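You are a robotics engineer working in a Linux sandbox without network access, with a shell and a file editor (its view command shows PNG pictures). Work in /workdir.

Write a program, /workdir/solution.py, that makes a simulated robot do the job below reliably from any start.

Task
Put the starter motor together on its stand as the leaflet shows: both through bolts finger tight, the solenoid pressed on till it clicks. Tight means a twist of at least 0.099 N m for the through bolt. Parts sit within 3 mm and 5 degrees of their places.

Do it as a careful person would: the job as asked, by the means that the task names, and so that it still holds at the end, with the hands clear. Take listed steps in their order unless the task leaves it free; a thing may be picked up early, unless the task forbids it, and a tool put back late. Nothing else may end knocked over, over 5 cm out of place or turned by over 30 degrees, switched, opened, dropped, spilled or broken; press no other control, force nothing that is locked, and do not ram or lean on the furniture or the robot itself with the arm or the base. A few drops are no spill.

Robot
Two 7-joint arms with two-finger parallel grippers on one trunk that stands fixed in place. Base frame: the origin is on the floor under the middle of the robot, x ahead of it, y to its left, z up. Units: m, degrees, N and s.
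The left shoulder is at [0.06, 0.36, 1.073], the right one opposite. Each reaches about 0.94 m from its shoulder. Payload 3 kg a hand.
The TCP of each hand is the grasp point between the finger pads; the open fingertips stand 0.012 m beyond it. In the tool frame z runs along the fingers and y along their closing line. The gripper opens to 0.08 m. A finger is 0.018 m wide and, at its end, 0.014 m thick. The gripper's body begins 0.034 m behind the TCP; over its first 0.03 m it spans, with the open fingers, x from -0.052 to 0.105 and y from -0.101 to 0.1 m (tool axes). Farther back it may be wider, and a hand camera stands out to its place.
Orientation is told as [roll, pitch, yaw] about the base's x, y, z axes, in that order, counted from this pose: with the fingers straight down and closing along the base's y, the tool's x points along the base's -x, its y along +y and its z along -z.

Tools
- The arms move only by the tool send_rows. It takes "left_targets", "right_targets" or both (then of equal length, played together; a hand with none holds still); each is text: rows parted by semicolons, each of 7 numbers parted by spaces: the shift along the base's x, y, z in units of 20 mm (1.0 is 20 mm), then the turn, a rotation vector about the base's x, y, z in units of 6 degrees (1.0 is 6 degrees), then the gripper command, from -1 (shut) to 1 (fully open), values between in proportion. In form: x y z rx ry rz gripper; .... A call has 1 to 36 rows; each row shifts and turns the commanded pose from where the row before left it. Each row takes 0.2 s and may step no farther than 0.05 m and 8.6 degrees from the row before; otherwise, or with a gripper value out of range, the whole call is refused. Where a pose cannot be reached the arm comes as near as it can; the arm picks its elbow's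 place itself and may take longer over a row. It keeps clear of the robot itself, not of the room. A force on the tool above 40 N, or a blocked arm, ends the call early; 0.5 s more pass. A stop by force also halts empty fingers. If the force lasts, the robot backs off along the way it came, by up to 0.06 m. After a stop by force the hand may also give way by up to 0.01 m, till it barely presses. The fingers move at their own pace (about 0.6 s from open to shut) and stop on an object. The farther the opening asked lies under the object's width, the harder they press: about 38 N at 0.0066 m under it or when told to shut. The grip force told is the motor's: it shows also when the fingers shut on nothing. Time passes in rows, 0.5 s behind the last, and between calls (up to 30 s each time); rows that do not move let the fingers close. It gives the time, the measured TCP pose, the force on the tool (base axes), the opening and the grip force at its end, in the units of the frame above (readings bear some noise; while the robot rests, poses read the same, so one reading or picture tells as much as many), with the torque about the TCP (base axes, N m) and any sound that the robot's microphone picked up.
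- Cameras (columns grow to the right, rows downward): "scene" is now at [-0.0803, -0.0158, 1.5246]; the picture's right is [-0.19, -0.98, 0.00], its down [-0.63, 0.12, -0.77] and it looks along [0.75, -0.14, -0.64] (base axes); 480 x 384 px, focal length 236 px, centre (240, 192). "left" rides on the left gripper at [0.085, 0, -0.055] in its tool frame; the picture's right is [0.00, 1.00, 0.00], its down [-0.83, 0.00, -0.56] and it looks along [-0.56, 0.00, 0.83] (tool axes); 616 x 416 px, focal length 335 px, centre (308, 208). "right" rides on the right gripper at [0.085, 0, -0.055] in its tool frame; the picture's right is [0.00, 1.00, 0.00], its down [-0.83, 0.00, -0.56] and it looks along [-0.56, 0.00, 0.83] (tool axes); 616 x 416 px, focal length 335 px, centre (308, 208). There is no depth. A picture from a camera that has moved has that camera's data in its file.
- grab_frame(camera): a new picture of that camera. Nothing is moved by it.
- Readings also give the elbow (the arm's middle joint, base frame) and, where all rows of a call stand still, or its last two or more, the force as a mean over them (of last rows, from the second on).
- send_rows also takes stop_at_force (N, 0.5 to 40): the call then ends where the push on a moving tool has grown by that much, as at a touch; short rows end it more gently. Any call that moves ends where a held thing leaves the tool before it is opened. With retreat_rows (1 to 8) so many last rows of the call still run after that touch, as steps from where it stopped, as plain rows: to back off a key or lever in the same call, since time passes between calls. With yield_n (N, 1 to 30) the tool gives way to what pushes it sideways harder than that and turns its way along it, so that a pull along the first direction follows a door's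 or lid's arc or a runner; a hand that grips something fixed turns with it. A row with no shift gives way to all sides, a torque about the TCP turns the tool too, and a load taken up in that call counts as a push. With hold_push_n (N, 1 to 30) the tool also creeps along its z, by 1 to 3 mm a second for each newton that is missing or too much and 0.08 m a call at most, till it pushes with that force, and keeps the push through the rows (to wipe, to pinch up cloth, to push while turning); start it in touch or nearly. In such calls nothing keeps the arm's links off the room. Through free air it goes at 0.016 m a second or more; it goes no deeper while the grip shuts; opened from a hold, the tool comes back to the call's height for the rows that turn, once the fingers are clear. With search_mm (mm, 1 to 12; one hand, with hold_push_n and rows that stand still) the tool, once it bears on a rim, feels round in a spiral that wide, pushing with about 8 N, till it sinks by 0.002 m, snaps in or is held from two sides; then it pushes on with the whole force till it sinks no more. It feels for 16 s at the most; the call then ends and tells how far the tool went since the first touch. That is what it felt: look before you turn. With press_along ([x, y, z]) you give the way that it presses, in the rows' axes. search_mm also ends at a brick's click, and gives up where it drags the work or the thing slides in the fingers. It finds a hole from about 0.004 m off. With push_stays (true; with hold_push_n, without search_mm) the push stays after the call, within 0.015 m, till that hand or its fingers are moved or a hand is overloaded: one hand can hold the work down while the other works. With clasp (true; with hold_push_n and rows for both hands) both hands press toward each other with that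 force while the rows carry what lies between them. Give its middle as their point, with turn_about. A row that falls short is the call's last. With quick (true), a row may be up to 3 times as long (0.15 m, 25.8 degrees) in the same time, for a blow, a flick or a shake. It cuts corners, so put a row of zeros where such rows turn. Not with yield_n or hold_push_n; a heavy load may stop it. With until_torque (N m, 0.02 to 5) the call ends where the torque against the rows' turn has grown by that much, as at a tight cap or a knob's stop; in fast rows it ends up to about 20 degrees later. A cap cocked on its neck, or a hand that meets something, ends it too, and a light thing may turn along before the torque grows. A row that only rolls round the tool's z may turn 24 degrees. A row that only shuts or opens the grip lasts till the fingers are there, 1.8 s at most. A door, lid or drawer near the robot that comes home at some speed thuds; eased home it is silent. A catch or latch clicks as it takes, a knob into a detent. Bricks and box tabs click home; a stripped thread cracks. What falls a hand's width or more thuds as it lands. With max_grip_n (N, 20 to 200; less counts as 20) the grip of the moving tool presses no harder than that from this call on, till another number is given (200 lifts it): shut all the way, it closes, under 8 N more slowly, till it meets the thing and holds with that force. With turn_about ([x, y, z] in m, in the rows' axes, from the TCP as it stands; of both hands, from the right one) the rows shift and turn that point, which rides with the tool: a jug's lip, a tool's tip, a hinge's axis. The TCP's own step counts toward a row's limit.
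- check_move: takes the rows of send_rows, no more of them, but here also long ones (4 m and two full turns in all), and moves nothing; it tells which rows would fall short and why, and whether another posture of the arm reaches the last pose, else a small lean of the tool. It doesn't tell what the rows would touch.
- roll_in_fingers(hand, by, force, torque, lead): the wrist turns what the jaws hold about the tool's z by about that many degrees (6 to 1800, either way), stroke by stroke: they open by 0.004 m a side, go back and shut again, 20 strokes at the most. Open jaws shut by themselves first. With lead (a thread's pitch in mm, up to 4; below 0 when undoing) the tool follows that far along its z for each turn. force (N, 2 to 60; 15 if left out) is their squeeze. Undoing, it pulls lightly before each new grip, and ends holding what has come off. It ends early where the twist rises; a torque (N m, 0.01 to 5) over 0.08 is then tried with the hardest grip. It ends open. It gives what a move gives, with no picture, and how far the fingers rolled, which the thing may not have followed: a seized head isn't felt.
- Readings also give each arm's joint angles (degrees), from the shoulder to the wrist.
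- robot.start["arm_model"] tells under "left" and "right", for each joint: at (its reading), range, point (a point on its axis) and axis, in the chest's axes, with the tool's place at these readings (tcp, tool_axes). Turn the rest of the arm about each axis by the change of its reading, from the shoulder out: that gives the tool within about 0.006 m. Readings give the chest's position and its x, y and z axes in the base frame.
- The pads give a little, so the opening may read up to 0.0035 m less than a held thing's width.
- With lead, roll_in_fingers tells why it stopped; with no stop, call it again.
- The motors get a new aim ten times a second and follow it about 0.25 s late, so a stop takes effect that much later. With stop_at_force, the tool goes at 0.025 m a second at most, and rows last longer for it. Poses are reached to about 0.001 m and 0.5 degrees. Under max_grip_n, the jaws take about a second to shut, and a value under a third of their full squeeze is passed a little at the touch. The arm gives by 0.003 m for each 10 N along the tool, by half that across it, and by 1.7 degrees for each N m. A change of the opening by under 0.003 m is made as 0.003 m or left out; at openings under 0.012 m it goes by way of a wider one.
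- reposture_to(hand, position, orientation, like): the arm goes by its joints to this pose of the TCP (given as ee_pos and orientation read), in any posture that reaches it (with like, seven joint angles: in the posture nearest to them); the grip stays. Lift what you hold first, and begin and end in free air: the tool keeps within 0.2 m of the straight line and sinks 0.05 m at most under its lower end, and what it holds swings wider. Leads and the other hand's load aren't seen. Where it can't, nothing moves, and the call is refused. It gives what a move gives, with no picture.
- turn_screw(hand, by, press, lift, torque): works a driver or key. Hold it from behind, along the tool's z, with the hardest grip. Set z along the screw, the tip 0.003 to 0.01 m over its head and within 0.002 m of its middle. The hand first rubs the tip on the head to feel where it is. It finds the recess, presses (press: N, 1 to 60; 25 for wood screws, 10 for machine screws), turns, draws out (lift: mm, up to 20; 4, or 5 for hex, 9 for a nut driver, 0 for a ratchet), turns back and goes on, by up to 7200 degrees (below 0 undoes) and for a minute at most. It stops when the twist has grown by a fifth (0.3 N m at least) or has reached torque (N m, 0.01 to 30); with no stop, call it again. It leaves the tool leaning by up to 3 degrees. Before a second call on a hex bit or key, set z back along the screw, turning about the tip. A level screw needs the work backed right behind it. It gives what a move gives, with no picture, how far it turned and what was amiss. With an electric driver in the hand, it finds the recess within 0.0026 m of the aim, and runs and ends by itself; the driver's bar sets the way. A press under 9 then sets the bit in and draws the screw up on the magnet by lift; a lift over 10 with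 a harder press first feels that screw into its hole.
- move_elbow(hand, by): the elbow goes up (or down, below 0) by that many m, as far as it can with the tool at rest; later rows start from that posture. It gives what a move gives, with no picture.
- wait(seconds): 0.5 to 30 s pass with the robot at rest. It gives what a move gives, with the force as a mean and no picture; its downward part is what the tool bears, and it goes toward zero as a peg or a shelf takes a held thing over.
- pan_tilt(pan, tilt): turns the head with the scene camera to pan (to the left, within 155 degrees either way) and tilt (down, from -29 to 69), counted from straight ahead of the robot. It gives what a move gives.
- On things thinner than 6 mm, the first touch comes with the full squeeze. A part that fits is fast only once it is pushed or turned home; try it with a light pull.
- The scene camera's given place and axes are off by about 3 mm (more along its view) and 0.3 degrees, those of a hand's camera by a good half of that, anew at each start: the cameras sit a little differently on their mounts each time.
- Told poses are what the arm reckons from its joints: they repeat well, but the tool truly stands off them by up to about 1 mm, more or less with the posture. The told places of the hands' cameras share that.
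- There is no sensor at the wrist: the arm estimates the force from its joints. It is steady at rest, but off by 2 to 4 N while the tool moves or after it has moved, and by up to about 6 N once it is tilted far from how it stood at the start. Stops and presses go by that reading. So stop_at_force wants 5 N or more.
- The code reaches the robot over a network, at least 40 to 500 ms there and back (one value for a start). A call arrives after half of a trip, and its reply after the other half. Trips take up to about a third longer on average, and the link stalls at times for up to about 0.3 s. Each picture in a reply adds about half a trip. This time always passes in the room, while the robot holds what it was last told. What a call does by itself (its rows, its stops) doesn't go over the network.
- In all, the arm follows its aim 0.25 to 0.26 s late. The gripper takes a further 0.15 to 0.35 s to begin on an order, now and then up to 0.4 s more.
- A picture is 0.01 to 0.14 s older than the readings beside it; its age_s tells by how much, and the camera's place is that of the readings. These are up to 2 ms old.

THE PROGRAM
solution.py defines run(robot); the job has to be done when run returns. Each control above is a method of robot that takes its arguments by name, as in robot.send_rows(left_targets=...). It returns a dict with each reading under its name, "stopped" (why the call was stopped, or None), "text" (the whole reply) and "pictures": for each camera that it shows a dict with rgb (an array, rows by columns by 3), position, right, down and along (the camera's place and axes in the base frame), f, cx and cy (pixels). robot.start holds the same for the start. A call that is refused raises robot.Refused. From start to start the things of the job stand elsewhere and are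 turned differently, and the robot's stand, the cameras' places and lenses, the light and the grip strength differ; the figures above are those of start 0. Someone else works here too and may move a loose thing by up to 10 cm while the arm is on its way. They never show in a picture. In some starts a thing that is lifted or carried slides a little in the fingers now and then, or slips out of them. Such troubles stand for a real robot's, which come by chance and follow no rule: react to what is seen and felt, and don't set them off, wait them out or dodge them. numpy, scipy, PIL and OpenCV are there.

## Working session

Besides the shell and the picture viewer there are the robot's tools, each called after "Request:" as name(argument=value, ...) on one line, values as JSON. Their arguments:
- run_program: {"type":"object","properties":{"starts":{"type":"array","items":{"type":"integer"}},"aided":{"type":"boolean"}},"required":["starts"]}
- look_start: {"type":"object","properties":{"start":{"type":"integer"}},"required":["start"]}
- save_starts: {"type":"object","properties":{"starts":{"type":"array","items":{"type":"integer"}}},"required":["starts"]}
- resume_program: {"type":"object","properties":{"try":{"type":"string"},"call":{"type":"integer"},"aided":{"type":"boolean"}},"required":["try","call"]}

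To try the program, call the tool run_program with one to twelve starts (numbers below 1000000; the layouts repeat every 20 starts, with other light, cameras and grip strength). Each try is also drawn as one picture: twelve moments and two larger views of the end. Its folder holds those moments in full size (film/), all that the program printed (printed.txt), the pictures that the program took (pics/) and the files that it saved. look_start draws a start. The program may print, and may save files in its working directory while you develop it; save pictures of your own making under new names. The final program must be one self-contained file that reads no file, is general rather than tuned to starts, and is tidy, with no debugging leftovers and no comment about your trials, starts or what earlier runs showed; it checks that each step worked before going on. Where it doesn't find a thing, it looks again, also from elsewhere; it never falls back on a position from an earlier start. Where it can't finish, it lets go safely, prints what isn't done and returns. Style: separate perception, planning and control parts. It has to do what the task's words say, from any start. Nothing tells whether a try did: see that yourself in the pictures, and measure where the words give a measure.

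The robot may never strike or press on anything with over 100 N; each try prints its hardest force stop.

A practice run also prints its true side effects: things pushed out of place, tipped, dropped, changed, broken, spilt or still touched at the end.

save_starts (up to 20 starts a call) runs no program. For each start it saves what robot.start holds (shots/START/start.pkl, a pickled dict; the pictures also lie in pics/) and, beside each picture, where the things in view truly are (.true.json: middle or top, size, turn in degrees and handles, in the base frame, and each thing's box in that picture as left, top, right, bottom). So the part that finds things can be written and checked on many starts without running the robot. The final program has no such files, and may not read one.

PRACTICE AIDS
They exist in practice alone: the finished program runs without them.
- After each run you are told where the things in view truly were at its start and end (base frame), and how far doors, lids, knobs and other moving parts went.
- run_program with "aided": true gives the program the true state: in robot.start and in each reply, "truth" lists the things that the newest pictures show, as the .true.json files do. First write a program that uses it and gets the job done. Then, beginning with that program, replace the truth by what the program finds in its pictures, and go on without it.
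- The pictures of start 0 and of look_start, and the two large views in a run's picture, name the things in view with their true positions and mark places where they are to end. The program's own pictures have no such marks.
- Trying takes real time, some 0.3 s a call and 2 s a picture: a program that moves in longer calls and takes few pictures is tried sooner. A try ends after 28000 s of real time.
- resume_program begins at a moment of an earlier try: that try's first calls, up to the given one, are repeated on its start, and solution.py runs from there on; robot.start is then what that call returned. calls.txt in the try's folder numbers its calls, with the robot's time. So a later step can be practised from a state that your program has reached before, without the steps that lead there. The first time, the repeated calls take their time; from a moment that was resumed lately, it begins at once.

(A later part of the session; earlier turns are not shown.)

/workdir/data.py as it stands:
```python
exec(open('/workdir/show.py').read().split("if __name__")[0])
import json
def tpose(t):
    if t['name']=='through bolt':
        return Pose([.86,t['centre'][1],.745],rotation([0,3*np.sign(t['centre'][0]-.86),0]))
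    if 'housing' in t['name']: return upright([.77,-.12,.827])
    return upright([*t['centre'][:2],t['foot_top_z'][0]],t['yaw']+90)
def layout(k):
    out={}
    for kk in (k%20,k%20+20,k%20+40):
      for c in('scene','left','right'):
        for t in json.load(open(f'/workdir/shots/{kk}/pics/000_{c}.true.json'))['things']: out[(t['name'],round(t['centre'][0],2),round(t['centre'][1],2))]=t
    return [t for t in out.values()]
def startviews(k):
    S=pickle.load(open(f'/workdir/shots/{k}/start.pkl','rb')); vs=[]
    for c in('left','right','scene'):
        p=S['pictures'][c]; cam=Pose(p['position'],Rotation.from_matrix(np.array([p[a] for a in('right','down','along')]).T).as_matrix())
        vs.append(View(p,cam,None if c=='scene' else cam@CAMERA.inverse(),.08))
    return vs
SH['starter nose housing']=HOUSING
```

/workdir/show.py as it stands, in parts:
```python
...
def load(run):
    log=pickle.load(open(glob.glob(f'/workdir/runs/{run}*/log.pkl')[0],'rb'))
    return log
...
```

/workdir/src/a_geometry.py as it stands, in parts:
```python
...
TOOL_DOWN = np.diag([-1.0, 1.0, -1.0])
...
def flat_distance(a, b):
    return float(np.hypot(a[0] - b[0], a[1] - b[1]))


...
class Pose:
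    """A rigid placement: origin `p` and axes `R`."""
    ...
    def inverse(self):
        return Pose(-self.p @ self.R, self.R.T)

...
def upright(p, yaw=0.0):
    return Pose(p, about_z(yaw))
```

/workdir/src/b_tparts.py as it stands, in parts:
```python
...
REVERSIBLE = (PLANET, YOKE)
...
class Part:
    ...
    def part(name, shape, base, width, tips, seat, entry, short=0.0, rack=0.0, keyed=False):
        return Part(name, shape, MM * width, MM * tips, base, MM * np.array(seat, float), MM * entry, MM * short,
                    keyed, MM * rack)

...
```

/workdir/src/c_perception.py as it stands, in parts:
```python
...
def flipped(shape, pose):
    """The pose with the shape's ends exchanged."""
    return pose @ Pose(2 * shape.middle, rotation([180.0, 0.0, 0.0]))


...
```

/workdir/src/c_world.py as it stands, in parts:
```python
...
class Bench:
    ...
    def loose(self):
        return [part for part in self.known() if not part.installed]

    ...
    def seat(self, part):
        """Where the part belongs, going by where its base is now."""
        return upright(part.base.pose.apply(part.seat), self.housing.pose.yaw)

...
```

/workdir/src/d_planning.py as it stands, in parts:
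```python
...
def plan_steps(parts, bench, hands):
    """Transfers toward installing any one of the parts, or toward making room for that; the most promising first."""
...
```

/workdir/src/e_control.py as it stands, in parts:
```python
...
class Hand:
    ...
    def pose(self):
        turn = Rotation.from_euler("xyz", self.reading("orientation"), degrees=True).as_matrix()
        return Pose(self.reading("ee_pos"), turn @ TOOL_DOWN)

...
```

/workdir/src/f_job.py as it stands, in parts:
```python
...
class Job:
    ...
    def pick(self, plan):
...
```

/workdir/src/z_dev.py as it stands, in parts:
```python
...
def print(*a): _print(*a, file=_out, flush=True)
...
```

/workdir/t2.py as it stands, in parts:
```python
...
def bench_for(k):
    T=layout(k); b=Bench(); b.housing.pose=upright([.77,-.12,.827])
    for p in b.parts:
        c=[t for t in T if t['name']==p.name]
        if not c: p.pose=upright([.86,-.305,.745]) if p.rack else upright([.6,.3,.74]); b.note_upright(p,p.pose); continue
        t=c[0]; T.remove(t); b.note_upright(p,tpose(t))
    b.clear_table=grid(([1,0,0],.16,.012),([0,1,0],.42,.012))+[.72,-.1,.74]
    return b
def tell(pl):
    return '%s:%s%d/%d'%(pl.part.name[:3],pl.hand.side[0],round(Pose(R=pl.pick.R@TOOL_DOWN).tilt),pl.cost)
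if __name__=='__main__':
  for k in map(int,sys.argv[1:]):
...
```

```bash
cd /workdir; ls v/near*; cat both.sh
cat > t12.py <<'EOF'
exec(open('t2.py').read().rsplit("if __name__",1)[0])
near=pickle.load(open('v/near_even.pkl','rb')); near.update(pickle.load(open('v/near_odd.pkl','rb')))
tags=sys.argv[1:]
if tags[0] in('even','odd'): tags=sorted(near)[tags[0]=='odd'::2]
for tag in tags:
    r,i=tag.split('.'); c=pickle.load(open(f'runs/020_start{r}/cases.pkl','rb'))[int(i)]
    b=bench_for(int(r)%20); part=[p for p in b.parts if p.name==c['name']][-1]
    for p in b.parts[:b.parts.index(part)]: p.pose=b.seat(p); p.installed=True
    part.pose=Pose(*near[tag])
    if part.shape in REVERSIBLE and part.pose.tilt>90: part.pose=flipped(part.shape,part.pose)
    for p in b.loose():
        if p is not part and not p.rack and flat_distance(p.middle,part.middle)<p.shape.radius+min(part.shape.radius,part.shape.height/2): p.pose=upright([.6,.4,.74])
    out=['%s %s %s t%d'%(tag,part.name[:12],(part.middle*100).round(),part.pose.tilt)]; t0=time.time()
    for _ in range(5):
        pl=next(plan_steps([part],b,hands),None)
        if not pl: out.append('NONE'); break
        p=pl.part; out.append(tell(pl)); held=pl.held
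        if pl.onward:
            held=pl.onward.pick.inverse()@pl.place@held; out[-1]+='>>RELAY(%d,%d)'%tuple(Pose(R=t.R@TOOL_DOWN).tilt for t in (pl.place,pl.onward.pick)); pl=pl.onward
        if not pl.aside: break
        new=pl.place@held; t=min(new.tilt,180-new.tilt) if p.shape in REVERSIBLE else new.tilt
        out[-1]+='>t%d@%s'%(t,(new.p[:2]*100).round()); p.pose=upright([*new.p[:2],.74],new.yaw) if t<31 and not p.rack else new
    else: out.append('LOOP')
    print('%.0fs'%(time.time()-t0),' '.join(out),flush=True)
EOF
export OMP_NUM_THREADS=1 OPENBLAS_NUM_THREADS=1; (timeout 560 python3 t12.py even > v/o1.txt 2>&1 &  timeout 560 python3 t12.py odd > v/o2.txt 2>&1; wait); cat v/o1.txt v/o2.txt | sort -k3,4 | cut -c1-170
```

```text
v/near.pkl
v/near_even.pkl
v/near_odd.pkl
#!/bin/bash
export OMP_NUM_THREADS=1 OPENBLAS_NUM_THREADS=1; cd /workdir
python3 $1 $2 even > v/e.txt 2>&1 & python3 $1 $2 odd > v/o.txt 2>&1; wait; cat v/e.txt v/o.txt | sort -k2,3
9s 35.6 armature [71. 18. 76.] t89 arm:l25/30>>RELAY(61,61)
8s 38.5 armature [72. 15. 76.] t88 arm:r25/30>>RELAY(67,67)
1s 37.9 armature [84. 20. 76.] t90 arm:l20/150>>RELAY(50,50)
1s 35.12 brush holder [80.  5. 75.] t0 bru:l30/85
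1s 36.1 brush holder [76.  2. 75.] t0 bru:l26/88
1s 35.3 end cover [ 74. -41.  76.] t0 end:r0/31
1s 36.4 end cover [ 74. -35.  76.] t0 end:r0/20
58s 38.4 end cover [ 78. -40.  75.] t166 end:r7/76>t168@[61.  5.] end:r0/30>>RELAY(92,92)>t0@[61. 12.] end:r0/14
1s 35.8 field yoke [ 62. -20.  77.] t0 fie:r0/30
1s 36.10 field yoke [ 78. -26.  77.] t0 fie:r0/27
1s 37.2 field yoke [ 80. -35.  78.] t0 fie:r12/30
1s 38.3 field yoke [ 75. -31.  77.] t0 fie:r0/13
5s 21.4 field yoke [ 74. -32.  77.] t89 fie:r15/128>t9@[ 61. -49.] fie:r0/10
6s 27.0 field yoke [ 73. -42.  77.] t89 fie:r25/70>t0@[ 67. -41.] fie:r0/11
0s 38.6 gear cover [91. 28. 75.] t0 gea:l30/71
1s 21.8 gear cover [72. 15. 76.] t23 gea:l15/58
1s 35.0 gear cover [67. 21. 75.] t0 gea:r22/55
1s 36.8 gear cover [66. 17. 75.] t0 gea:r12/45
1s 37.4 gear cover [65. 20. 76.] t25 gea:l22/58
32s 37.0 pinion drive [78.  1. 76.] t90 pla:l0/17>t0@[ 61. -17.] pla:l0/9>t0@[61. -0.] pla:r0/14>t0@[ 60. -20.] pla:l0/6>t0@[60. -8.] pla:r0/165>t0@[ 65. -44.] LOOP
39s 21.9 pinion drive [60.  5. 76.] t178 pin:r1/30>>RELAY(90,90)>t0@[61. 31.] pin:l26/66
9s 35.1 pinion drive [62. -3. 76.] t67 pin:r35/68>t2@[61. -3.] pin:r0/48
2s 35.5 planet carri [62.  2. 75.] t77 pla:l20/139>>RELAY(92,92)
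3s 38.0 planet carri [65. 12. 75.] t77 pla:l35/121>>RELAY(87,87)
6s 37.3 planet carri [72. -5. 76.] t83 pla:r25/108>t83@[64. 11.] pla:l20/117>>RELAY(94,94)
1s 21.10 planet gear [66.  9. 75.] t0 pla:r18/86
1s 21.6 planet gear [63. -8. 75.] t1 pla:r18/87
1s 35.4 planet gear [66. -5. 75.] t2 pla:r15/99
1s 38.2 planet gear [80.  7. 75.] t1 pla:r31/111
23s 38.1 planet gear [74. -1. 75.] t89 bru:l6/63>t0@[62. 15.] fie:r0/12>t0@[ 74. -30.] fie:r0/6>t0@[ 74. -30.] fie:r0/6>t0@[ 74. -30.] fie:r0/6>t0@[ 74. -30.] LOOP
29s 35.9 planet gear [ 68. -19.  75.] t89 sol:r0/6>t0@[ 73. -44.] fie:r0/5>t0@[ 64. -52.] bru:l6/37>t0@[67.  8.] end:r0/15>t0@[ 60. -38.] end:r0/11>t0@[ 60. -38.] LOOP
29s 37.8 planet gear [65. -4. 75.] t87 bru:l0/23>t0@[64. 16.] fie:r0/3>t0@[ 64. -46.] bru:l0/6>t0@[64. 16.] bru:l0/6>t0@[64. 16.] bru:l0/6>t0@[64. 16.] LOOP
35s 36.12 planet gear [ 71. -20.  75.] t1 sol:r0/9>t0@[60. -3.] pla:r34/224
5s 36.9 planet gear [ 72. -24.  75.] t3 fie:r0/19>t0@[ 77. -51.] pla:r29/154
8s 21.3 planet gear [77.  9. 75.] t88 pla:l0/115>t88@[59. -0.] pla:l25/144>t21@[61.  6.] pla:r17/86
8s 36.11 planet gear [68. -7. 75.] t85 sol:r0/8>t0@[ 61. -24.] pla:r25/161>t24@[61. -3.] pla:r17/87
1s 35.7 ring gear [69.  7. 75.] t0 rin:r1/33
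1s 36.3 ring gear [72. 12. 75.] t0 rin:r17/60
1s 37.1 ring gear [62. 17. 75.] t0 rin:r0/28
1s 38.10 ring gear [73.  6. 76.] t7 rin:r13/49
2s 21.2 ring gear [67. 14. 75.] t0 rin:r6/34
0s 36.2 solenoid [ 79. -13.  85.] t62 NONE
1s 21.0 solenoid [ 58. -30.  78.] t0 sol:r42/107
3s 27.3 solenoid [ 72. -35.  76.] t90 sol:r35/115>t15@[ 67. -34.] sol:r38/78
4s 37.6 solenoid [ 67. -38.  76.] t90 sol:r25/71>t0@[ 66. -42.] sol:r38/78
5s 35.13 solenoid [ 75. -30.  76.] t90 sol:r25/120>t0@[ 67. -30.] sol:r42/115
9s 38.9 solenoid [ 75. -31.  83.] t42 sol:r20/69>t2@[ 73. -33.] sol:r38/87
11s 27.1 solenoid plu [ 72. -36.  75.] t89 sol:r25/130>t94@[ 59. -13.] sol:l0/151>>RELAY(66,66)
22s 35.11 solenoid plu [ 71. -36.  75.] t90 sol:r15/116>t85@[63. -5.] sol:r0/75>t85@[63. 17.] sol:l20/182>>RELAY(94,94)
5s 21.5 solenoid plu [ 72. -28.  75.] t89 sol:r20/125>t84@[59.  4.] sol:l0/174>>RELAY(61,61)
5s 38.8 solenoid plu [ 62. -13.  75.] t89 sol:l0/126>t89@[59. 10.] sol:l15/142>>RELAY(74,74)
6s 36.5 solenoid plu [ 79. -31.  75.] t89 sol:r0/114>t89@[64.  0.] sol:l0/236>>RELAY(94,94)
9s 37.10 solenoid plu [ 74. -44.  75.] t78 sol:r0/84>t78@[ 64. -12.] sol:l0/221>>RELAY(75,75)
15s 38.12 through bolt [ 67. -34.  74.] t86 sol:r0/0>t0@[ 60. -15.] thr:r0/132>t86@[68.  4.] thr:l20/90>>RELAY(94,94)
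2s 21.1 through bolt [ 67. -33.  74.] t87 thr:r0/181>>RELAY(86,86)
2s 27.2 through bolt [ 82. -63.  75.] t87 thr:r15/151>>RELAY(83,83)
2s 35.10 through bolt [ 68. -37.  74.] t87 thr:r0/147>>RELAY(81,81)
2s 37.5 through bolt [ 72. -39.  75.] t88 thr:r0/152>>RELAY(55,55)
3s 38.7 through bolt [ 76. -46.  74.] t87 thr:r0/112>>RELAY(92,92)
5s 36.0 through bolt [ 78. -38.  76.] t98 thr:r0/86>>RELAY(94,94)
5s 36.6 through bolt [ 78. -41.  76.] t97 thr:r0/83>>RELAY(87,87)
7s 21.7 through bolt [ 67. -43.  75.] t88 thr:r20/108>>RELAY(90,90)
7s 27.4 through bolt [ 62. -38.  74.] t86 thr:r0/133>>RELAY(91,91)
8s 37.7 through bolt [ 74. -43.  75.] t90 thr:r15/90>>RELAY(56,56)
```

```bash
cd /workdir; ls; wc -l src/*.py
```

```text
body.py
both.sh
brief.sh
build.sh
cases.py
data.py
dev.py
dropdata.py
ed.py
fingcal.py
fitparts.py
handview.py
lib0.py
mont.py
pics
prof.py
resume.py
rimfit.py
runs
shots
show.py
solution.py
src
src_ctx3
src_ctx4
start0
summ.sh
t1.py
t10.py
t11.py
t12.py
t2.py
t2b.py
t3.py
t4.py
t5.py
t6.py
t7.py
t8.py
t9.py
v
   111 src/a_geometry.py
   143 src/b_shapes.py
   140 src/b_tparts.py
   552 src/c_perception.py
   147 src/c_world.py
   471 src/d_planning.py
   156 src/e_control.py
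   466 src/f_job.py
    89 src/z_dev.py
  2275 total
```

```bash
cd /workdir; cat src/d_planning.py
```

```text
# =============================================================================
# Planning
# =============================================================================

ARM_REACH = 0.712
WRIST_BACK, WRIST_OFFSET = 0.207, 0.088
FULL_OPENING = 0.08
JAW_MARGIN, RELEASE_MARGIN = 0.014, 0.01
HOVER, STANDOFF = 0.05, 0.13
LOOKOUT_HEIGHT = 0.24
ELBOW_ROOM = 0.003
HEADINGS = np.arange(-180.0, 180.0, 7.5)
LEANS = (0.0, 6.0, 12.0, 17.0, 22.0, 26.0, 30.0, 34.0, 38.0, 42.0)
BACKWARD_LEANS = (-10.0, -20.0, -30.0)
FREE_LEANS = (-55.0, -45.0, -35.0, -20.0, 0.0, 15.0, 25.0, 35.0)
TOP_GRIP_TILT = 35.0

# Palm, camera, its bracket and wrist as boxes in the tool frame.
BODY_BOXES = MM * np.array([[[-52, -103, -64], [24, 103, -34]], [[-52, -103, -105], [31, 103, -60]],
                            [[72, -17, -80], [105, 17, -47]], [[24, -17, -85], [72, 17, -55]],
                            [[-50, -50, -250], [50, 50, -105]]])


def box_surface(low, high, spacing):
    axes = [np.linspace(a, b, max(2, int(np.ceil((b - a) / spacing)) + 1)) for a, b in zip(low, high)]
    points = np.stack(np.meshgrid(*axes), -1).reshape(-1, 3)
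    return points[(np.isclose(points, low) | np.isclose(points, high)).sum(1) >= 1]


BODY_POINTS = np.concatenate([box_surface(*box, 0.018) for box in BODY_BOXES])
FINGER_POINTS = np.concatenate([box_surface(low + MM, high - MM, 0.009) for low, high in FINGER_BOXES])


def hand_points(opening):
    finger = FINGER_POINTS + [0.0, min(opening, FULL_OPENING) / 2, 0.0]
    return np.concatenate([BODY_POINTS, finger, finger * [1, -1, 1]])


def hand_gap(points, opening, retreat=0.0):
    """How near points in the tool frame come to the hand as it draws back so far; below 0 inside it."""
    boxes = np.concatenate([BODY_BOXES, FINGER_BOXES + [0.0, min(opening, FULL_OPENING) / 2, 0.0]])
    folded = np.stack([points[:, 0], np.abs(points[:, 1]), points[:, 2]])
    low, high = (boxes[:, 0] - UP * retreat).T[..., None], boxes[:, 1].T[..., None]
    return float(np.maximum(low - folded[:, None], folded[:, None] - high).max(0).min())


def stretch(shoulder, tool):
    """The distance from shoulder to wrist that a tool pose needs."""
    arm = tool.local(shoulder) + [0.0, 0.0, WRIST_BACK]
    return float(np.hypot(np.hypot(arm[0], arm[1]) - WRIST_OFFSET, arm[2]))


def swing(shoulder, tool):
    """How far the wrist is wound from where the camera looks away from the shoulder."""
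    return wrap(Pose(R=tool.R @ TOOL_DOWN).yaw - bearing(tool.p - shoulder))


class Obstacles:
    """What is known on the bench, but for some parts, as upright columns with rounded boxes for footprints."""

    def __init__(self, bench, *without):
        self.columns = []
        housing = bench.housing.pose
        self.add((0.0, 0.0), bench.table if housing else 0.0, half=(2.0, 2.0))
        for x, y, half_x, half_y, top in STAND_PLATES if housing else ():
            centre = housing.apply([x, y, top])
            self.add(centre, centre[2], half=(half_x, half_y), yaw=housing.yaw)
        for part in bench.known(*without):
            (self.add_standing if part.pose.tilt < STANDING_TILT else self.add_fallen)(part.shape, part.pose)
        self.columns = np.array(self.columns)

    def add(self, centre, top, radius=0.0, half=(0.0, 0.0), yaw=0.0):
        self.columns.append((centre[0], centre[1], *half, np.radians(yaw), radius, top))

    def add_standing(self, shape, pose):
        corners = shape.faces[:, :4]
        for x, y, radius, z in corners:
            same = (corners[:, 0] == x) & (corners[:, 1] == y)
            if (same & (corners[:, 2] >= radius) & (corners[:, 3] >= z)).sum() == 1:
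                centre = pose.apply([x, y, z])
                self.add(centre, centre[2] + radius * np.sin(np.radians(pose.tilt)), radius)

    def add_fallen(self, shape, pose):
        points = pose.apply(shape.skin)
        points = points[np.argsort(-points[:, 2])]
        for point in points[np.unique(np.rint(points[:, :2] / 0.01), axis=0, return_index=True)[1]]:
            self.add(point, point[2], 0.006)

    def gaps(self, points):
        """For each point and column: the distance beside the column and the height over it."""
        x, y, half_x, half_y, yaw, radius, top = self.columns.T
        dx, dy = points[:, :1] - x, points[:, 1:2] - y
        beside = np.hypot(np.maximum(np.abs(dx * np.cos(yaw) + dy * np.sin(yaw)) - half_x, 0),
                          np.maximum(np.abs(dy * np.cos(yaw) - dx * np.sin(yaw)) - half_y, 0)) - radius
        return beside, points[:, 2:] - top

    def low(self, points):
        return points[points[:, 2] < self.columns[:, -1].max() + 0.03]

    def clearances(self, points):
        """How near the points come to each column, up to 3 cm."""
        return np.maximum(*self.gaps(self.low(points))).min(0, initial=0.03)

    def lift_needed(self, points, margin):
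        beside, over = self.gaps(self.low(points))
        return float(np.where(beside < margin, margin - over, 0.0).max(initial=0.0))


def stance_cost(hand, tool, rise, points, obstacles, least_room=0.0):
    """How unfavourable a tool pose is, with the way down to it from `rise` above."""
    reach = max(stretch(hand.shoulder, tool.raised(height)) for height in (0.0, rise))
    wound = swing(hand.shoulder, tool) * np.sign(hand.shoulder[1])
    if reach > ARM_REACH or not -150 < wound < 112:
        return np.inf
    room = obstacles.clearances(tool.apply(points))
    if room.min() < least_room:
        return np.inf
    crowding = 4000 * np.maximum(0.008 - room, 0.0) + 150 * (0.03 - room)
    return 0.004 * wound ** 2 + 1000 * max(reach - 0.695, 0.0) + crowding.sum()


# ---- Lookouts and routes ----------------------------------------------------

def stand_lookouts(wide):
    """Tool poses high over the bench, from which to look for the stand."""
    places = [(0.56, y, 1.13) for y in (0.4, 0.1, -0.2, -0.5)] if wide else [(0.6, y, 1.06) for y in (0.12, -0.1, -0.32)]
    return [Pose(place, tool_attitude(0.0, -10.0)) for place in places]


def lookout(bench, x, y, heading=0.0):
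    return Pose([x, y, bench.table + LOOKOUT_HEIGHT], tool_attitude(heading, -15.0))


def bench_lookouts(bench, wide):
    """Tool poses from which to look for parts; the wide ones look from the sides and farther out."""
    if wide:
        stances = [(0.6, 0.42, 0), (0.56, 0.2, 0), (0.74, 0.3, -50), (0.58, -0.05, 0), (0.76, -0.3, 50), (0.56, -0.3, 0),
                   (0.66, -0.45, 0)]
    else:
        stances = [(0.62, 0.22, 0), (0.72, 0.22, 0), (0.72, 0.0, 0), (0.62, 0.0, 0), (0.62, -0.22, 0), (0.72, -0.22, 0)]
    return [lookout(bench, x, bench.housing.pose.p[1] + y, heading) for x, y, heading in stances]


def close_lookout(place, distance, hand, turn, obstacles):
    """A tool pose from which the hand's camera sees a place from nearby, as steeply as the arm's reach allows."""
    tools = []
    for lean in (0.0, 10.0, 20.0, 30.0):
        tool = Pose(place, tool_attitude(bearing(place - hand.shoulder) + turn, lean)) @ Pose([0.01, 0.0, -distance])
        tools.append(tool.raised(obstacles.lift_needed(tool.apply(hand_points(FULL_OPENING)), 0.03)))
    return min(tools, key=lambda tool: max(stretch(hand.shoulder, tool), ARM_REACH))


def between(start, goal, share):
    turn = rotation(share * rotation_vector(goal.R @ start.R.T))
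    return Pose(start.p + share * (goal.p - start.p), turn @ start.R)


def sweep(start, goal, shoulder, count):
    """Tool poses along the straight way from start to goal, turning the way that the wrist can follow."""
    first, last = (bearing(pose.p - shoulder) + swing(shoulder, pose) for pose in (start, goal))
    aligned = Pose(goal.p, about_z(first - last) @ goal.R)
    poses = {share: between(start, aligned, share) for share in np.linspace(0.0, 1.0, count + 1)}
    return [pose.turned(about_z(share * (last - first)), pose.p) for share, pose in poses.items()]


def plan_route(start, goal, shoulder, points, obstacles, laden):
    """Waypoints up, across and down that keep the given points of the hand clear; a load is carried low."""
    rough = sweep(start, goal, shoulder, 4)
    angle = sum(np.linalg.norm(rotation_vector(b.R @ a.R.T)) for a, b in zip(rough, rough[1:]))
    count = int(max(np.linalg.norm(goal.p - start.p) / 0.035, angle / 8.0)) + 1
    way = sweep(start, goal, shoulder, 3 * count)
    if laden:
        way = [start] + [pose.raised(min(start.p[2], goal.p[2]) - pose.p[2]) for pose in way[1:-1]] + [goal]
    lifts = np.array([obstacles.lift_needed(pose.apply(points), 0.018 if laden else 0.03) for pose in way])
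    needed = np.where(lifts > 0, lifts + [pose.p[2] for pose in way], 0.0)
    heights = np.array([max(way[i].p[2], needed[max(i - 3, 0):i + 4].max()) for i in range(0, len(way), 3)])
    heights = np.minimum(np.maximum.accumulate(heights), np.maximum.accumulate(heights[::-1])[::-1])
    return [pose.raised(height - pose.p[2]) for pose, height in zip(way[::3], heights)] + [goal]


# ---- Standing parts ---------------------------------------------------------

@dataclass
class Transfer:
    """One carry of a part.

    The hand closes across `width` in the tool pose `pick`, having come from the
    direction `back`, and carries the part to the tool pose `place`. That is the
    part's seat, unless it is put `aside` on the table or handed `onward`.
    """
    part: Part
    hand: "Hand"
    pick: Pose
    back: np.ndarray
    width: float
    cost: float
    place: Pose = None
    aside: bool = False
    onward: "Transfer" = None

    @property
    def held(self):
        return self.pick.inverse() @ self.part.pose

    def following(self, before, after):
        """The same transfer for a part that has turned out to be a little off its expected pose."""
        pivot = UP * before.local(self.pick.p)[2]
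        turn = aligning(before.R[:, 2], after.R[:, 2])
        pick = self.pick.turned(turn, before.apply(pivot)).shifted(after.apply(pivot) - before.apply(pivot))
        return replace(self, pick=pick, back=turn @ self.back)

    def grips_like(self, other):
        return (self.hand is other.hand and np.linalg.norm(self.pick.p - other.pick.p) < 0.015
                and np.linalg.norm(self.pick.R - other.pick.R) < 0.2)

    def outline(self):
        """Tool poses along the whole way of the hand, from where it is."""
        stops = [self.hand.aim, self.pick.shifted(self.back * HOVER), self.pick, self.place.raised(HOVER), self.place]
        return [pose for start, goal in zip(stops, stops[1:]) for pose in sweep(start, goal, self.hand.shoulder, 4)[1:]]


def cheapest(plans):
    return sorted((plan for plan in plans if np.isfinite(plan.cost)), key=lambda plan: plan.cost)


def top_grip(part, place, heading, lean):
    """The tool pose that grips the part from its top when it stands at `place`."""
    tips_under_tcp = 0.012 * np.cos(np.radians(lean)) + 0.009 * abs(np.sin(np.radians(lean)))
    return Pose(place.apply(UP * (part.tips + tips_under_tcp)), aligning(UP, place.R[:, 2]) @ tool_attitude(heading, lean))


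def top_grip_costs(part, place, rise, hand, lean, obstacles, least_room=0.0, turn=0.0):
    """The cost of the top grip on the part at `place`, for each of the headings."""
    points = hand_points(part.width + JAW_MARGIN)
    return np.array([stance_cost(hand, top_grip(part, place, heading + turn, lean), rise, points, obstacles, least_room)
                     for heading in HEADINGS])


def rise_over_seat(part):
    """How far over the place where it is let go a part is first held up for a look."""
    return max(part.entry - part.short + 0.02, 0.045)


def plan_carries(part, release, rise, hands, obstacles, least_room, leans):
    """Ways to take the part by its top and bring it to the pose in which it is let go, the best first."""
    turn = wrap(release.yaw - part.pose.yaw, part.shape.period) if part.keyed else 0.0
    plans = []
    for hand, lean in product(hands, leans):
        picks = top_grip_costs(part, part.pose, HOVER, hand, lean, obstacles, least_room)
        if np.isfinite(picks.min()):
            costs = picks[:, None] + top_grip_costs(part, release, rise, hand, lean, obstacles, turn=turn) + abs(lean)
            if part.keyed:
                further = np.abs(wrap(HEADINGS[:, None] - HEADINGS))
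                costs += np.where(np.abs(wrap(further, part.shape.period)) > 1.0, np.inf, 3 * further)
            first, last = HEADINGS[list(np.unravel_index(costs.argmin(), costs.shape))]
            plans.append(Transfer(part, hand, top_grip(part, part.pose, first, lean), part.pose.R[:, 2], part.width,
                                  costs.min(), top_grip(part, release, last + turn, lean)))
    return cheapest(plans)


def plan_installs(part, bench, hands, obstacles, least_room=ELBOW_ROOM):
    if part.pose.tilt > TOP_GRIP_TILT:
        return []
    release = bench.seat(part).raised(part.short)
    return plan_carries(part, release, rise_over_seat(part), hands, obstacles, least_room, LEANS)


def free_spots(part, bench, obstacles, near, avoid):
    """A few places on the bare table with room for the part, near one point and away from another."""
    places = bench.clear_table
    beside, over = obstacles.gaps(places)
    room = np.where(over < -MM, beside, 1.0).min(1) - part.shape.radius
    merits = (1.0 + np.minimum(room, 0.07) + np.minimum(np.linalg.norm(places - avoid, axis=1) - 0.2, 0.0)
              - 0.1 * np.linalg.norm(places - near, axis=1) + np.minimum(places[:, 0] - places[:, 0].min() - 0.05, 0.0))
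    return [place for place, _ in best_places(np.where(room > 0.025, merits, 0.0), places, 4, 0.06)]


def plan_asides(part, spot, bench, hands, obstacles):
    """Ways to take a standing part by its top and stand it on the spot."""
    if part.rack or part.pose.tilt > TOP_GRIP_TILT:
        return []
    plans = plan_carries(part, upright(spot, part.pose.yaw), HOVER, hands, obstacles, ELBOW_ROOM, LEANS + BACKWARD_LEANS)
    return [replace(plan, aside=True) for plan in plans]


# ---- Fallen parts -----------------------------------------------------------

def side_grip(part, attitude, height, obstacles):
    """The grip across the part's axis at some height, as (tool, width, cost); None if the hand does not fit."""
    axis_points, girths = part.shape.girths
    tool = Pose(part.pose.apply(UP * height), attitude).advanced(-3.5 * MM)
    for _ in range(2):
        on_pad = tool.local(part.pose.apply(axis_points)) - UP * 3.5 * MM
        widths = girths[(np.abs(on_pad[:, 0]) < 8.5 * MM) & (np.abs(on_pad[:, 2]) < 7.5 * MM)]
        width = widths.max(initial=0.0)
        contact = (widths > width - 1.2 * MM).sum()
        if contact < 3:
            return None
        tool = tool.raised(obstacles.lift_needed(tool.apply(hand_points(width + JAW_MARGIN)), 2.5 * MM))
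    skin = tool.local(part.pose.apply(part.shape.skin))
    descent = np.concatenate([skin - depth * attitude[2] for depth in (0.0, 0.012, 0.024, 0.04)])
    if (hand_gap(skin, width) < -1.2 * MM or hand_gap(skin, width + RELEASE_MARGIN, STANDOFF) < MM
            or hand_gap(descent, width + JAW_MARGIN) < 2 * MM):
        return None
    return tool, width, 150 / contact + 400 * abs(height - part.shape.middle[2]) + 60 * abs(attitude[2, 1])


def plan_side_grips(part, hands, obstacles):
    """Ways to close the jaws across the part as it lies, the best first."""
    axis = part.pose.R[:, 2]
    level = unit(np.cross(axis, UP + [1e-3, 0.0, 0.0]))
    closings = [rotation(axis * turn) @ level for turn in HEADINGS[::4]]
    heights = np.linspace(-5 * MM, part.shape.height + 5 * MM, 12)
    plans = []
    for closing, lean, height in product((option for option in closings if abs(option[2]) < 0.52), FREE_LEANS, heights):
        attitude = tool_attitude(bearing(closing) - 90.0, lean)
        grip = side_grip(part, aligning(attitude[:, 1], closing) @ attitude, height, obstacles)
        for hand in hands if grip else ():
            tool, width, cost = grip
            cost += stance_cost(hand, tool, HOVER, hand_points(width + JAW_MARGIN), obstacles, 2 * MM) + 0.2 * abs(lean)
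            plans.append(Transfer(part, hand, tool, UP, width, cost))
    return cheapest(plans)


def varied(plans, count):
    """The first plans, leaving out those that take the part much as an earlier one does."""
    kept = []
    for plan in plans:
        if len(kept) < count and not any(plan.grips_like(other) for other in kept):
            kept.append(plan)
    return kept


def release_lean(grip, tilt, tolerance):
    """The tool's lean in which the gripped part meets the table nearest to a tilt, as (cost, lean)."""
    shape, held = grip.part.shape, grip.held
    skin, points = held.apply(shape.skin), hand_points(grip.width + RELEASE_MARGIN)
    options = [(np.inf, 0.0)]
    for lean in np.arange(-65.0, 46.0, 5.0):
        attitude = tool_attitude(0.0, lean)
        reached = Pose(R=attitude @ held.R).tilt
        miss = min(abs(reached - tilt), abs(180 - reached - tilt) if shape in REVERSIBLE else np.inf)
        if miss <= tolerance and (points @ attitude[2]).min() > (skin @ attitude[2]).min() + 2.5 * MM:
            options.append((60 * miss / tolerance + 0.2 * abs(lean), lean))
    return min(options)


def plan_set_downs(grips, spots, obstacles, tilt, tolerance):
    """Ways to put a gripped part on one of the spots with about the given tilt, the best first."""
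    leans = {id(grip): release_lean(grip, tilt, tolerance) for grip in grips}
    plans = []
    for grip in varied((grip for grip in grips if np.isfinite(leans[id(grip)][0])), 24):
        (cost, lean), shape, held = leans[id(grip)], grip.part.shape, grip.held
        points = hand_points(grip.width + RELEASE_MARGIN)
        points = np.concatenate([points, points - UP * 0.03, held.apply(shape.skin) + 5 * MM * tool_attitude(0.0, lean)[2]])
        options = []
        for spot, heading in product(spots, HEADINGS[::2]):
            pose = Pose(R=tool_attitude(heading, lean)) @ held
            place = Pose(spot - [*pose.apply(shape.middle)[:2], pose.apply(shape.skin)[:, 2].min()], tool_attitude(heading, lean))
            total = grip.cost + cost + stance_cost(grip.hand, place, HOVER, points, obstacles, 2 * MM)
            options.append(replace(grip, place=place, cost=total + 50 * flat_distance(spot, grip.pick.p), aside=True))
        plans += cheapest(options)[:1]
    return cheapest(plans)


def righting_tilt(shape):
    """The tilt from which a part that is let go on the table safely rocks upright."""
    toppling = np.degrees(np.arctan2(shape.girths[1][:3].max(), shape.height))
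    return min(toppling - 14.0, 30.0)


def meeting_pose(giver, taker, relative, place, points, obstacles):
    """The giver's tool pose for a hand-over with the taker's tool at `relative` to it, as (cost, pose)."""
    facing = aligning(unit(relative.R[:, 2] - UP), np.array([0.0, np.sign(giver.shoulder[1]), 0.0]))
    options = [(np.inf, None)]
    for pitch in HEADINGS[::2]:
        tool = Pose(place, rotation([0.0, pitch, 0.0]) @ facing)
        tools = {giver: tool, taker: tool @ relative}
        if all(pose.R[2, 2] < 0.1 and pose.R[0, 2] > -0.1 for pose in tools.values()):
            options.append((sum(stance_cost(hand, pose, 0.0, points, obstacles, 0.015) for hand, pose in tools.items()), tool))
    return min(options, key=lambda option: option[0])


def plan_landings(part, release, rise, hand, obstacles, aside):
    """Top grips on the part as it lies now with which the hand could bring it to `release`."""
    plans = []
    for lean in LEANS[::2] + BACKWARD_LEANS[1:2]:
        costs = top_grip_costs(part, release, rise, hand, lean, obstacles) + 0.3 * abs(lean)
        for turn in HEADINGS[::2]:
            misfit = np.abs(wrap(HEADINGS - release.yaw - turn, part.shape.period)) if part.keyed and not aside else 0.0
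            allowed = np.where(misfit < 4.0, costs, np.inf)
            plans.append(Transfer(part, hand, part.pose @ top_grip(part, Pose(), turn, lean), UP, part.width, allowed.min(),
                                  top_grip(part, release, HEADINGS[allowed.argmin()], lean), aside))
    return cheapest(plans)


def plan_hand_overs(grips, spots, bench, hands, obstacles):
    """Ways to pass the part to the other hand, which takes it by its top and stands it on a spot or in its seat."""
    part, plans = grips[0].part, []
    meeting = np.array([0.63, np.mean([hand.shoulder[1] for hand in hands]), bench.table + 0.2])
    for giver, taker in (hands, hands[::-1]):
        if part.rack:
            landings = plan_landings(part, bench.seat(part).raised(part.short), rise_over_seat(part), taker, obstacles, False)
        else:
            spot = min(spots, key=lambda option: flat_distance(option, taker.shoulder))
            landings = plan_landings(part, upright(spot), HOVER, taker, obstacles, True)
        for grip in varied((grip for grip in grips if grip.hand is giver), 14):
            options = []
            for landing in landings:
                relative = grip.pick.inverse() @ landing.pick
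                gap = hand_gap(relative.local(hand_points(grip.width)), part.width + JAW_MARGIN, STANDOFF)
                if gap > 4 * MM:
                    gap = min(gap, hand_gap(relative.apply(hand_points(part.width)), grip.width + RELEASE_MARGIN, STANDOFF))
                if gap > 4 * MM:
                    cost, place = meeting_pose(giver, taker, relative, meeting, hand_points(FULL_OPENING), obstacles)
                    if place:
                        onward = replace(landing, pick=place @ relative, back=-place.R @ relative.R[:, 2])
                        cost += grip.cost + landing.cost + 5000 * max(0.015 - gap, 0.0)
                        options.append(replace(grip, place=place, cost=cost, onward=onward))
            plans += cheapest(options)[:1]
    return cheapest(plans)


# ---- What to do next --------------------------------------------------------

def plan_own_steps(part, bench, hands, *without):
    """Transfers of the part that bring it nearer to its seat, the most promising first."""
    obstacles = Obstacles(bench, part, *without)
    yield from plan_installs(part, bench, hands, obstacles)[:3]
    spots = free_spots(part, bench, obstacles, part.pose.p, bench.housing.pose.p)
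    for spot in spots:
        plans = plan_asides(part, spot, bench, hands, obstacles)[:1]
        if plans and plan_installs(replace(part, pose=upright(spot, part.pose.yaw)), bench, hands, obstacles):
            yield from plans
    grips = plan_side_grips(part, hands, obstacles) if part.pose.tilt > STANDING_TILT else []
    if grips and spots:
        if not part.rack:
            yield from plan_set_downs(grips, spots, obstacles, 0.0, righting_tilt(part.shape))[:8]
        yield from plan_hand_overs(grips, spots, bench, hands, obstacles)[:8]
        spots = free_spots(part, bench, obstacles, bench.housing.pose.p * [0.8, 0.5, 1.0], part.pose.p)
        yield from plan_set_downs(grips, spots, obstacles, part.pose.tilt, 30.0)[:8]


def plan_clearing(other, avoid, bench, hands):
    """Transfers that take a part out of the way."""
    obstacles = Obstacles(bench, other)
    spots = free_spots(other, bench, obstacles, other.pose.p, avoid)
    for spot in spots:
        yield from plan_asides(other, spot, bench, hands, obstacles)[:1]
    if other.pose.tilt > STANDING_TILT:
        yield from plan_set_downs(plan_side_grips(other, hands, obstacles), spots, obstacles, other.pose.tilt, 30.0)[:4]


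def plan_steps(parts, bench, hands):
    """Transfers toward installing any one of the parts, or toward making room for that; the most promising first."""
    yield from cheapest(plan for part in parts for plan in plan_installs(part, bench, hands, Obstacles(bench, part))[:1])
    for part in parts:
        yield from plan_own_steps(part, bench, hands)
    part = parts[0]
    ends = (part.middle, bench.seat(part).p)
    crowd = [(other, min(ends, key=lambda end: flat_distance(end, other.middle))) for other in bench.loose()
             if other is not part and (not other.rack or other.pose.tilt > STANDING_TILT)]
    crowd = sorted(crowd, key=lambda entry: flat_distance(entry[0].middle, entry[1]))[:4]
    for other, end in crowd:
        if any(plan_own_steps(part, bench, hands, other)):
            yield from plan_clearing(other, end, bench, hands)
    yield from plan_installs(part, bench, hands, Obstacles(bench, part), least_room=0.0)[:3]
    for other, end in crowd:
        yield from plan_clearing(other, end, bench, hands)
```

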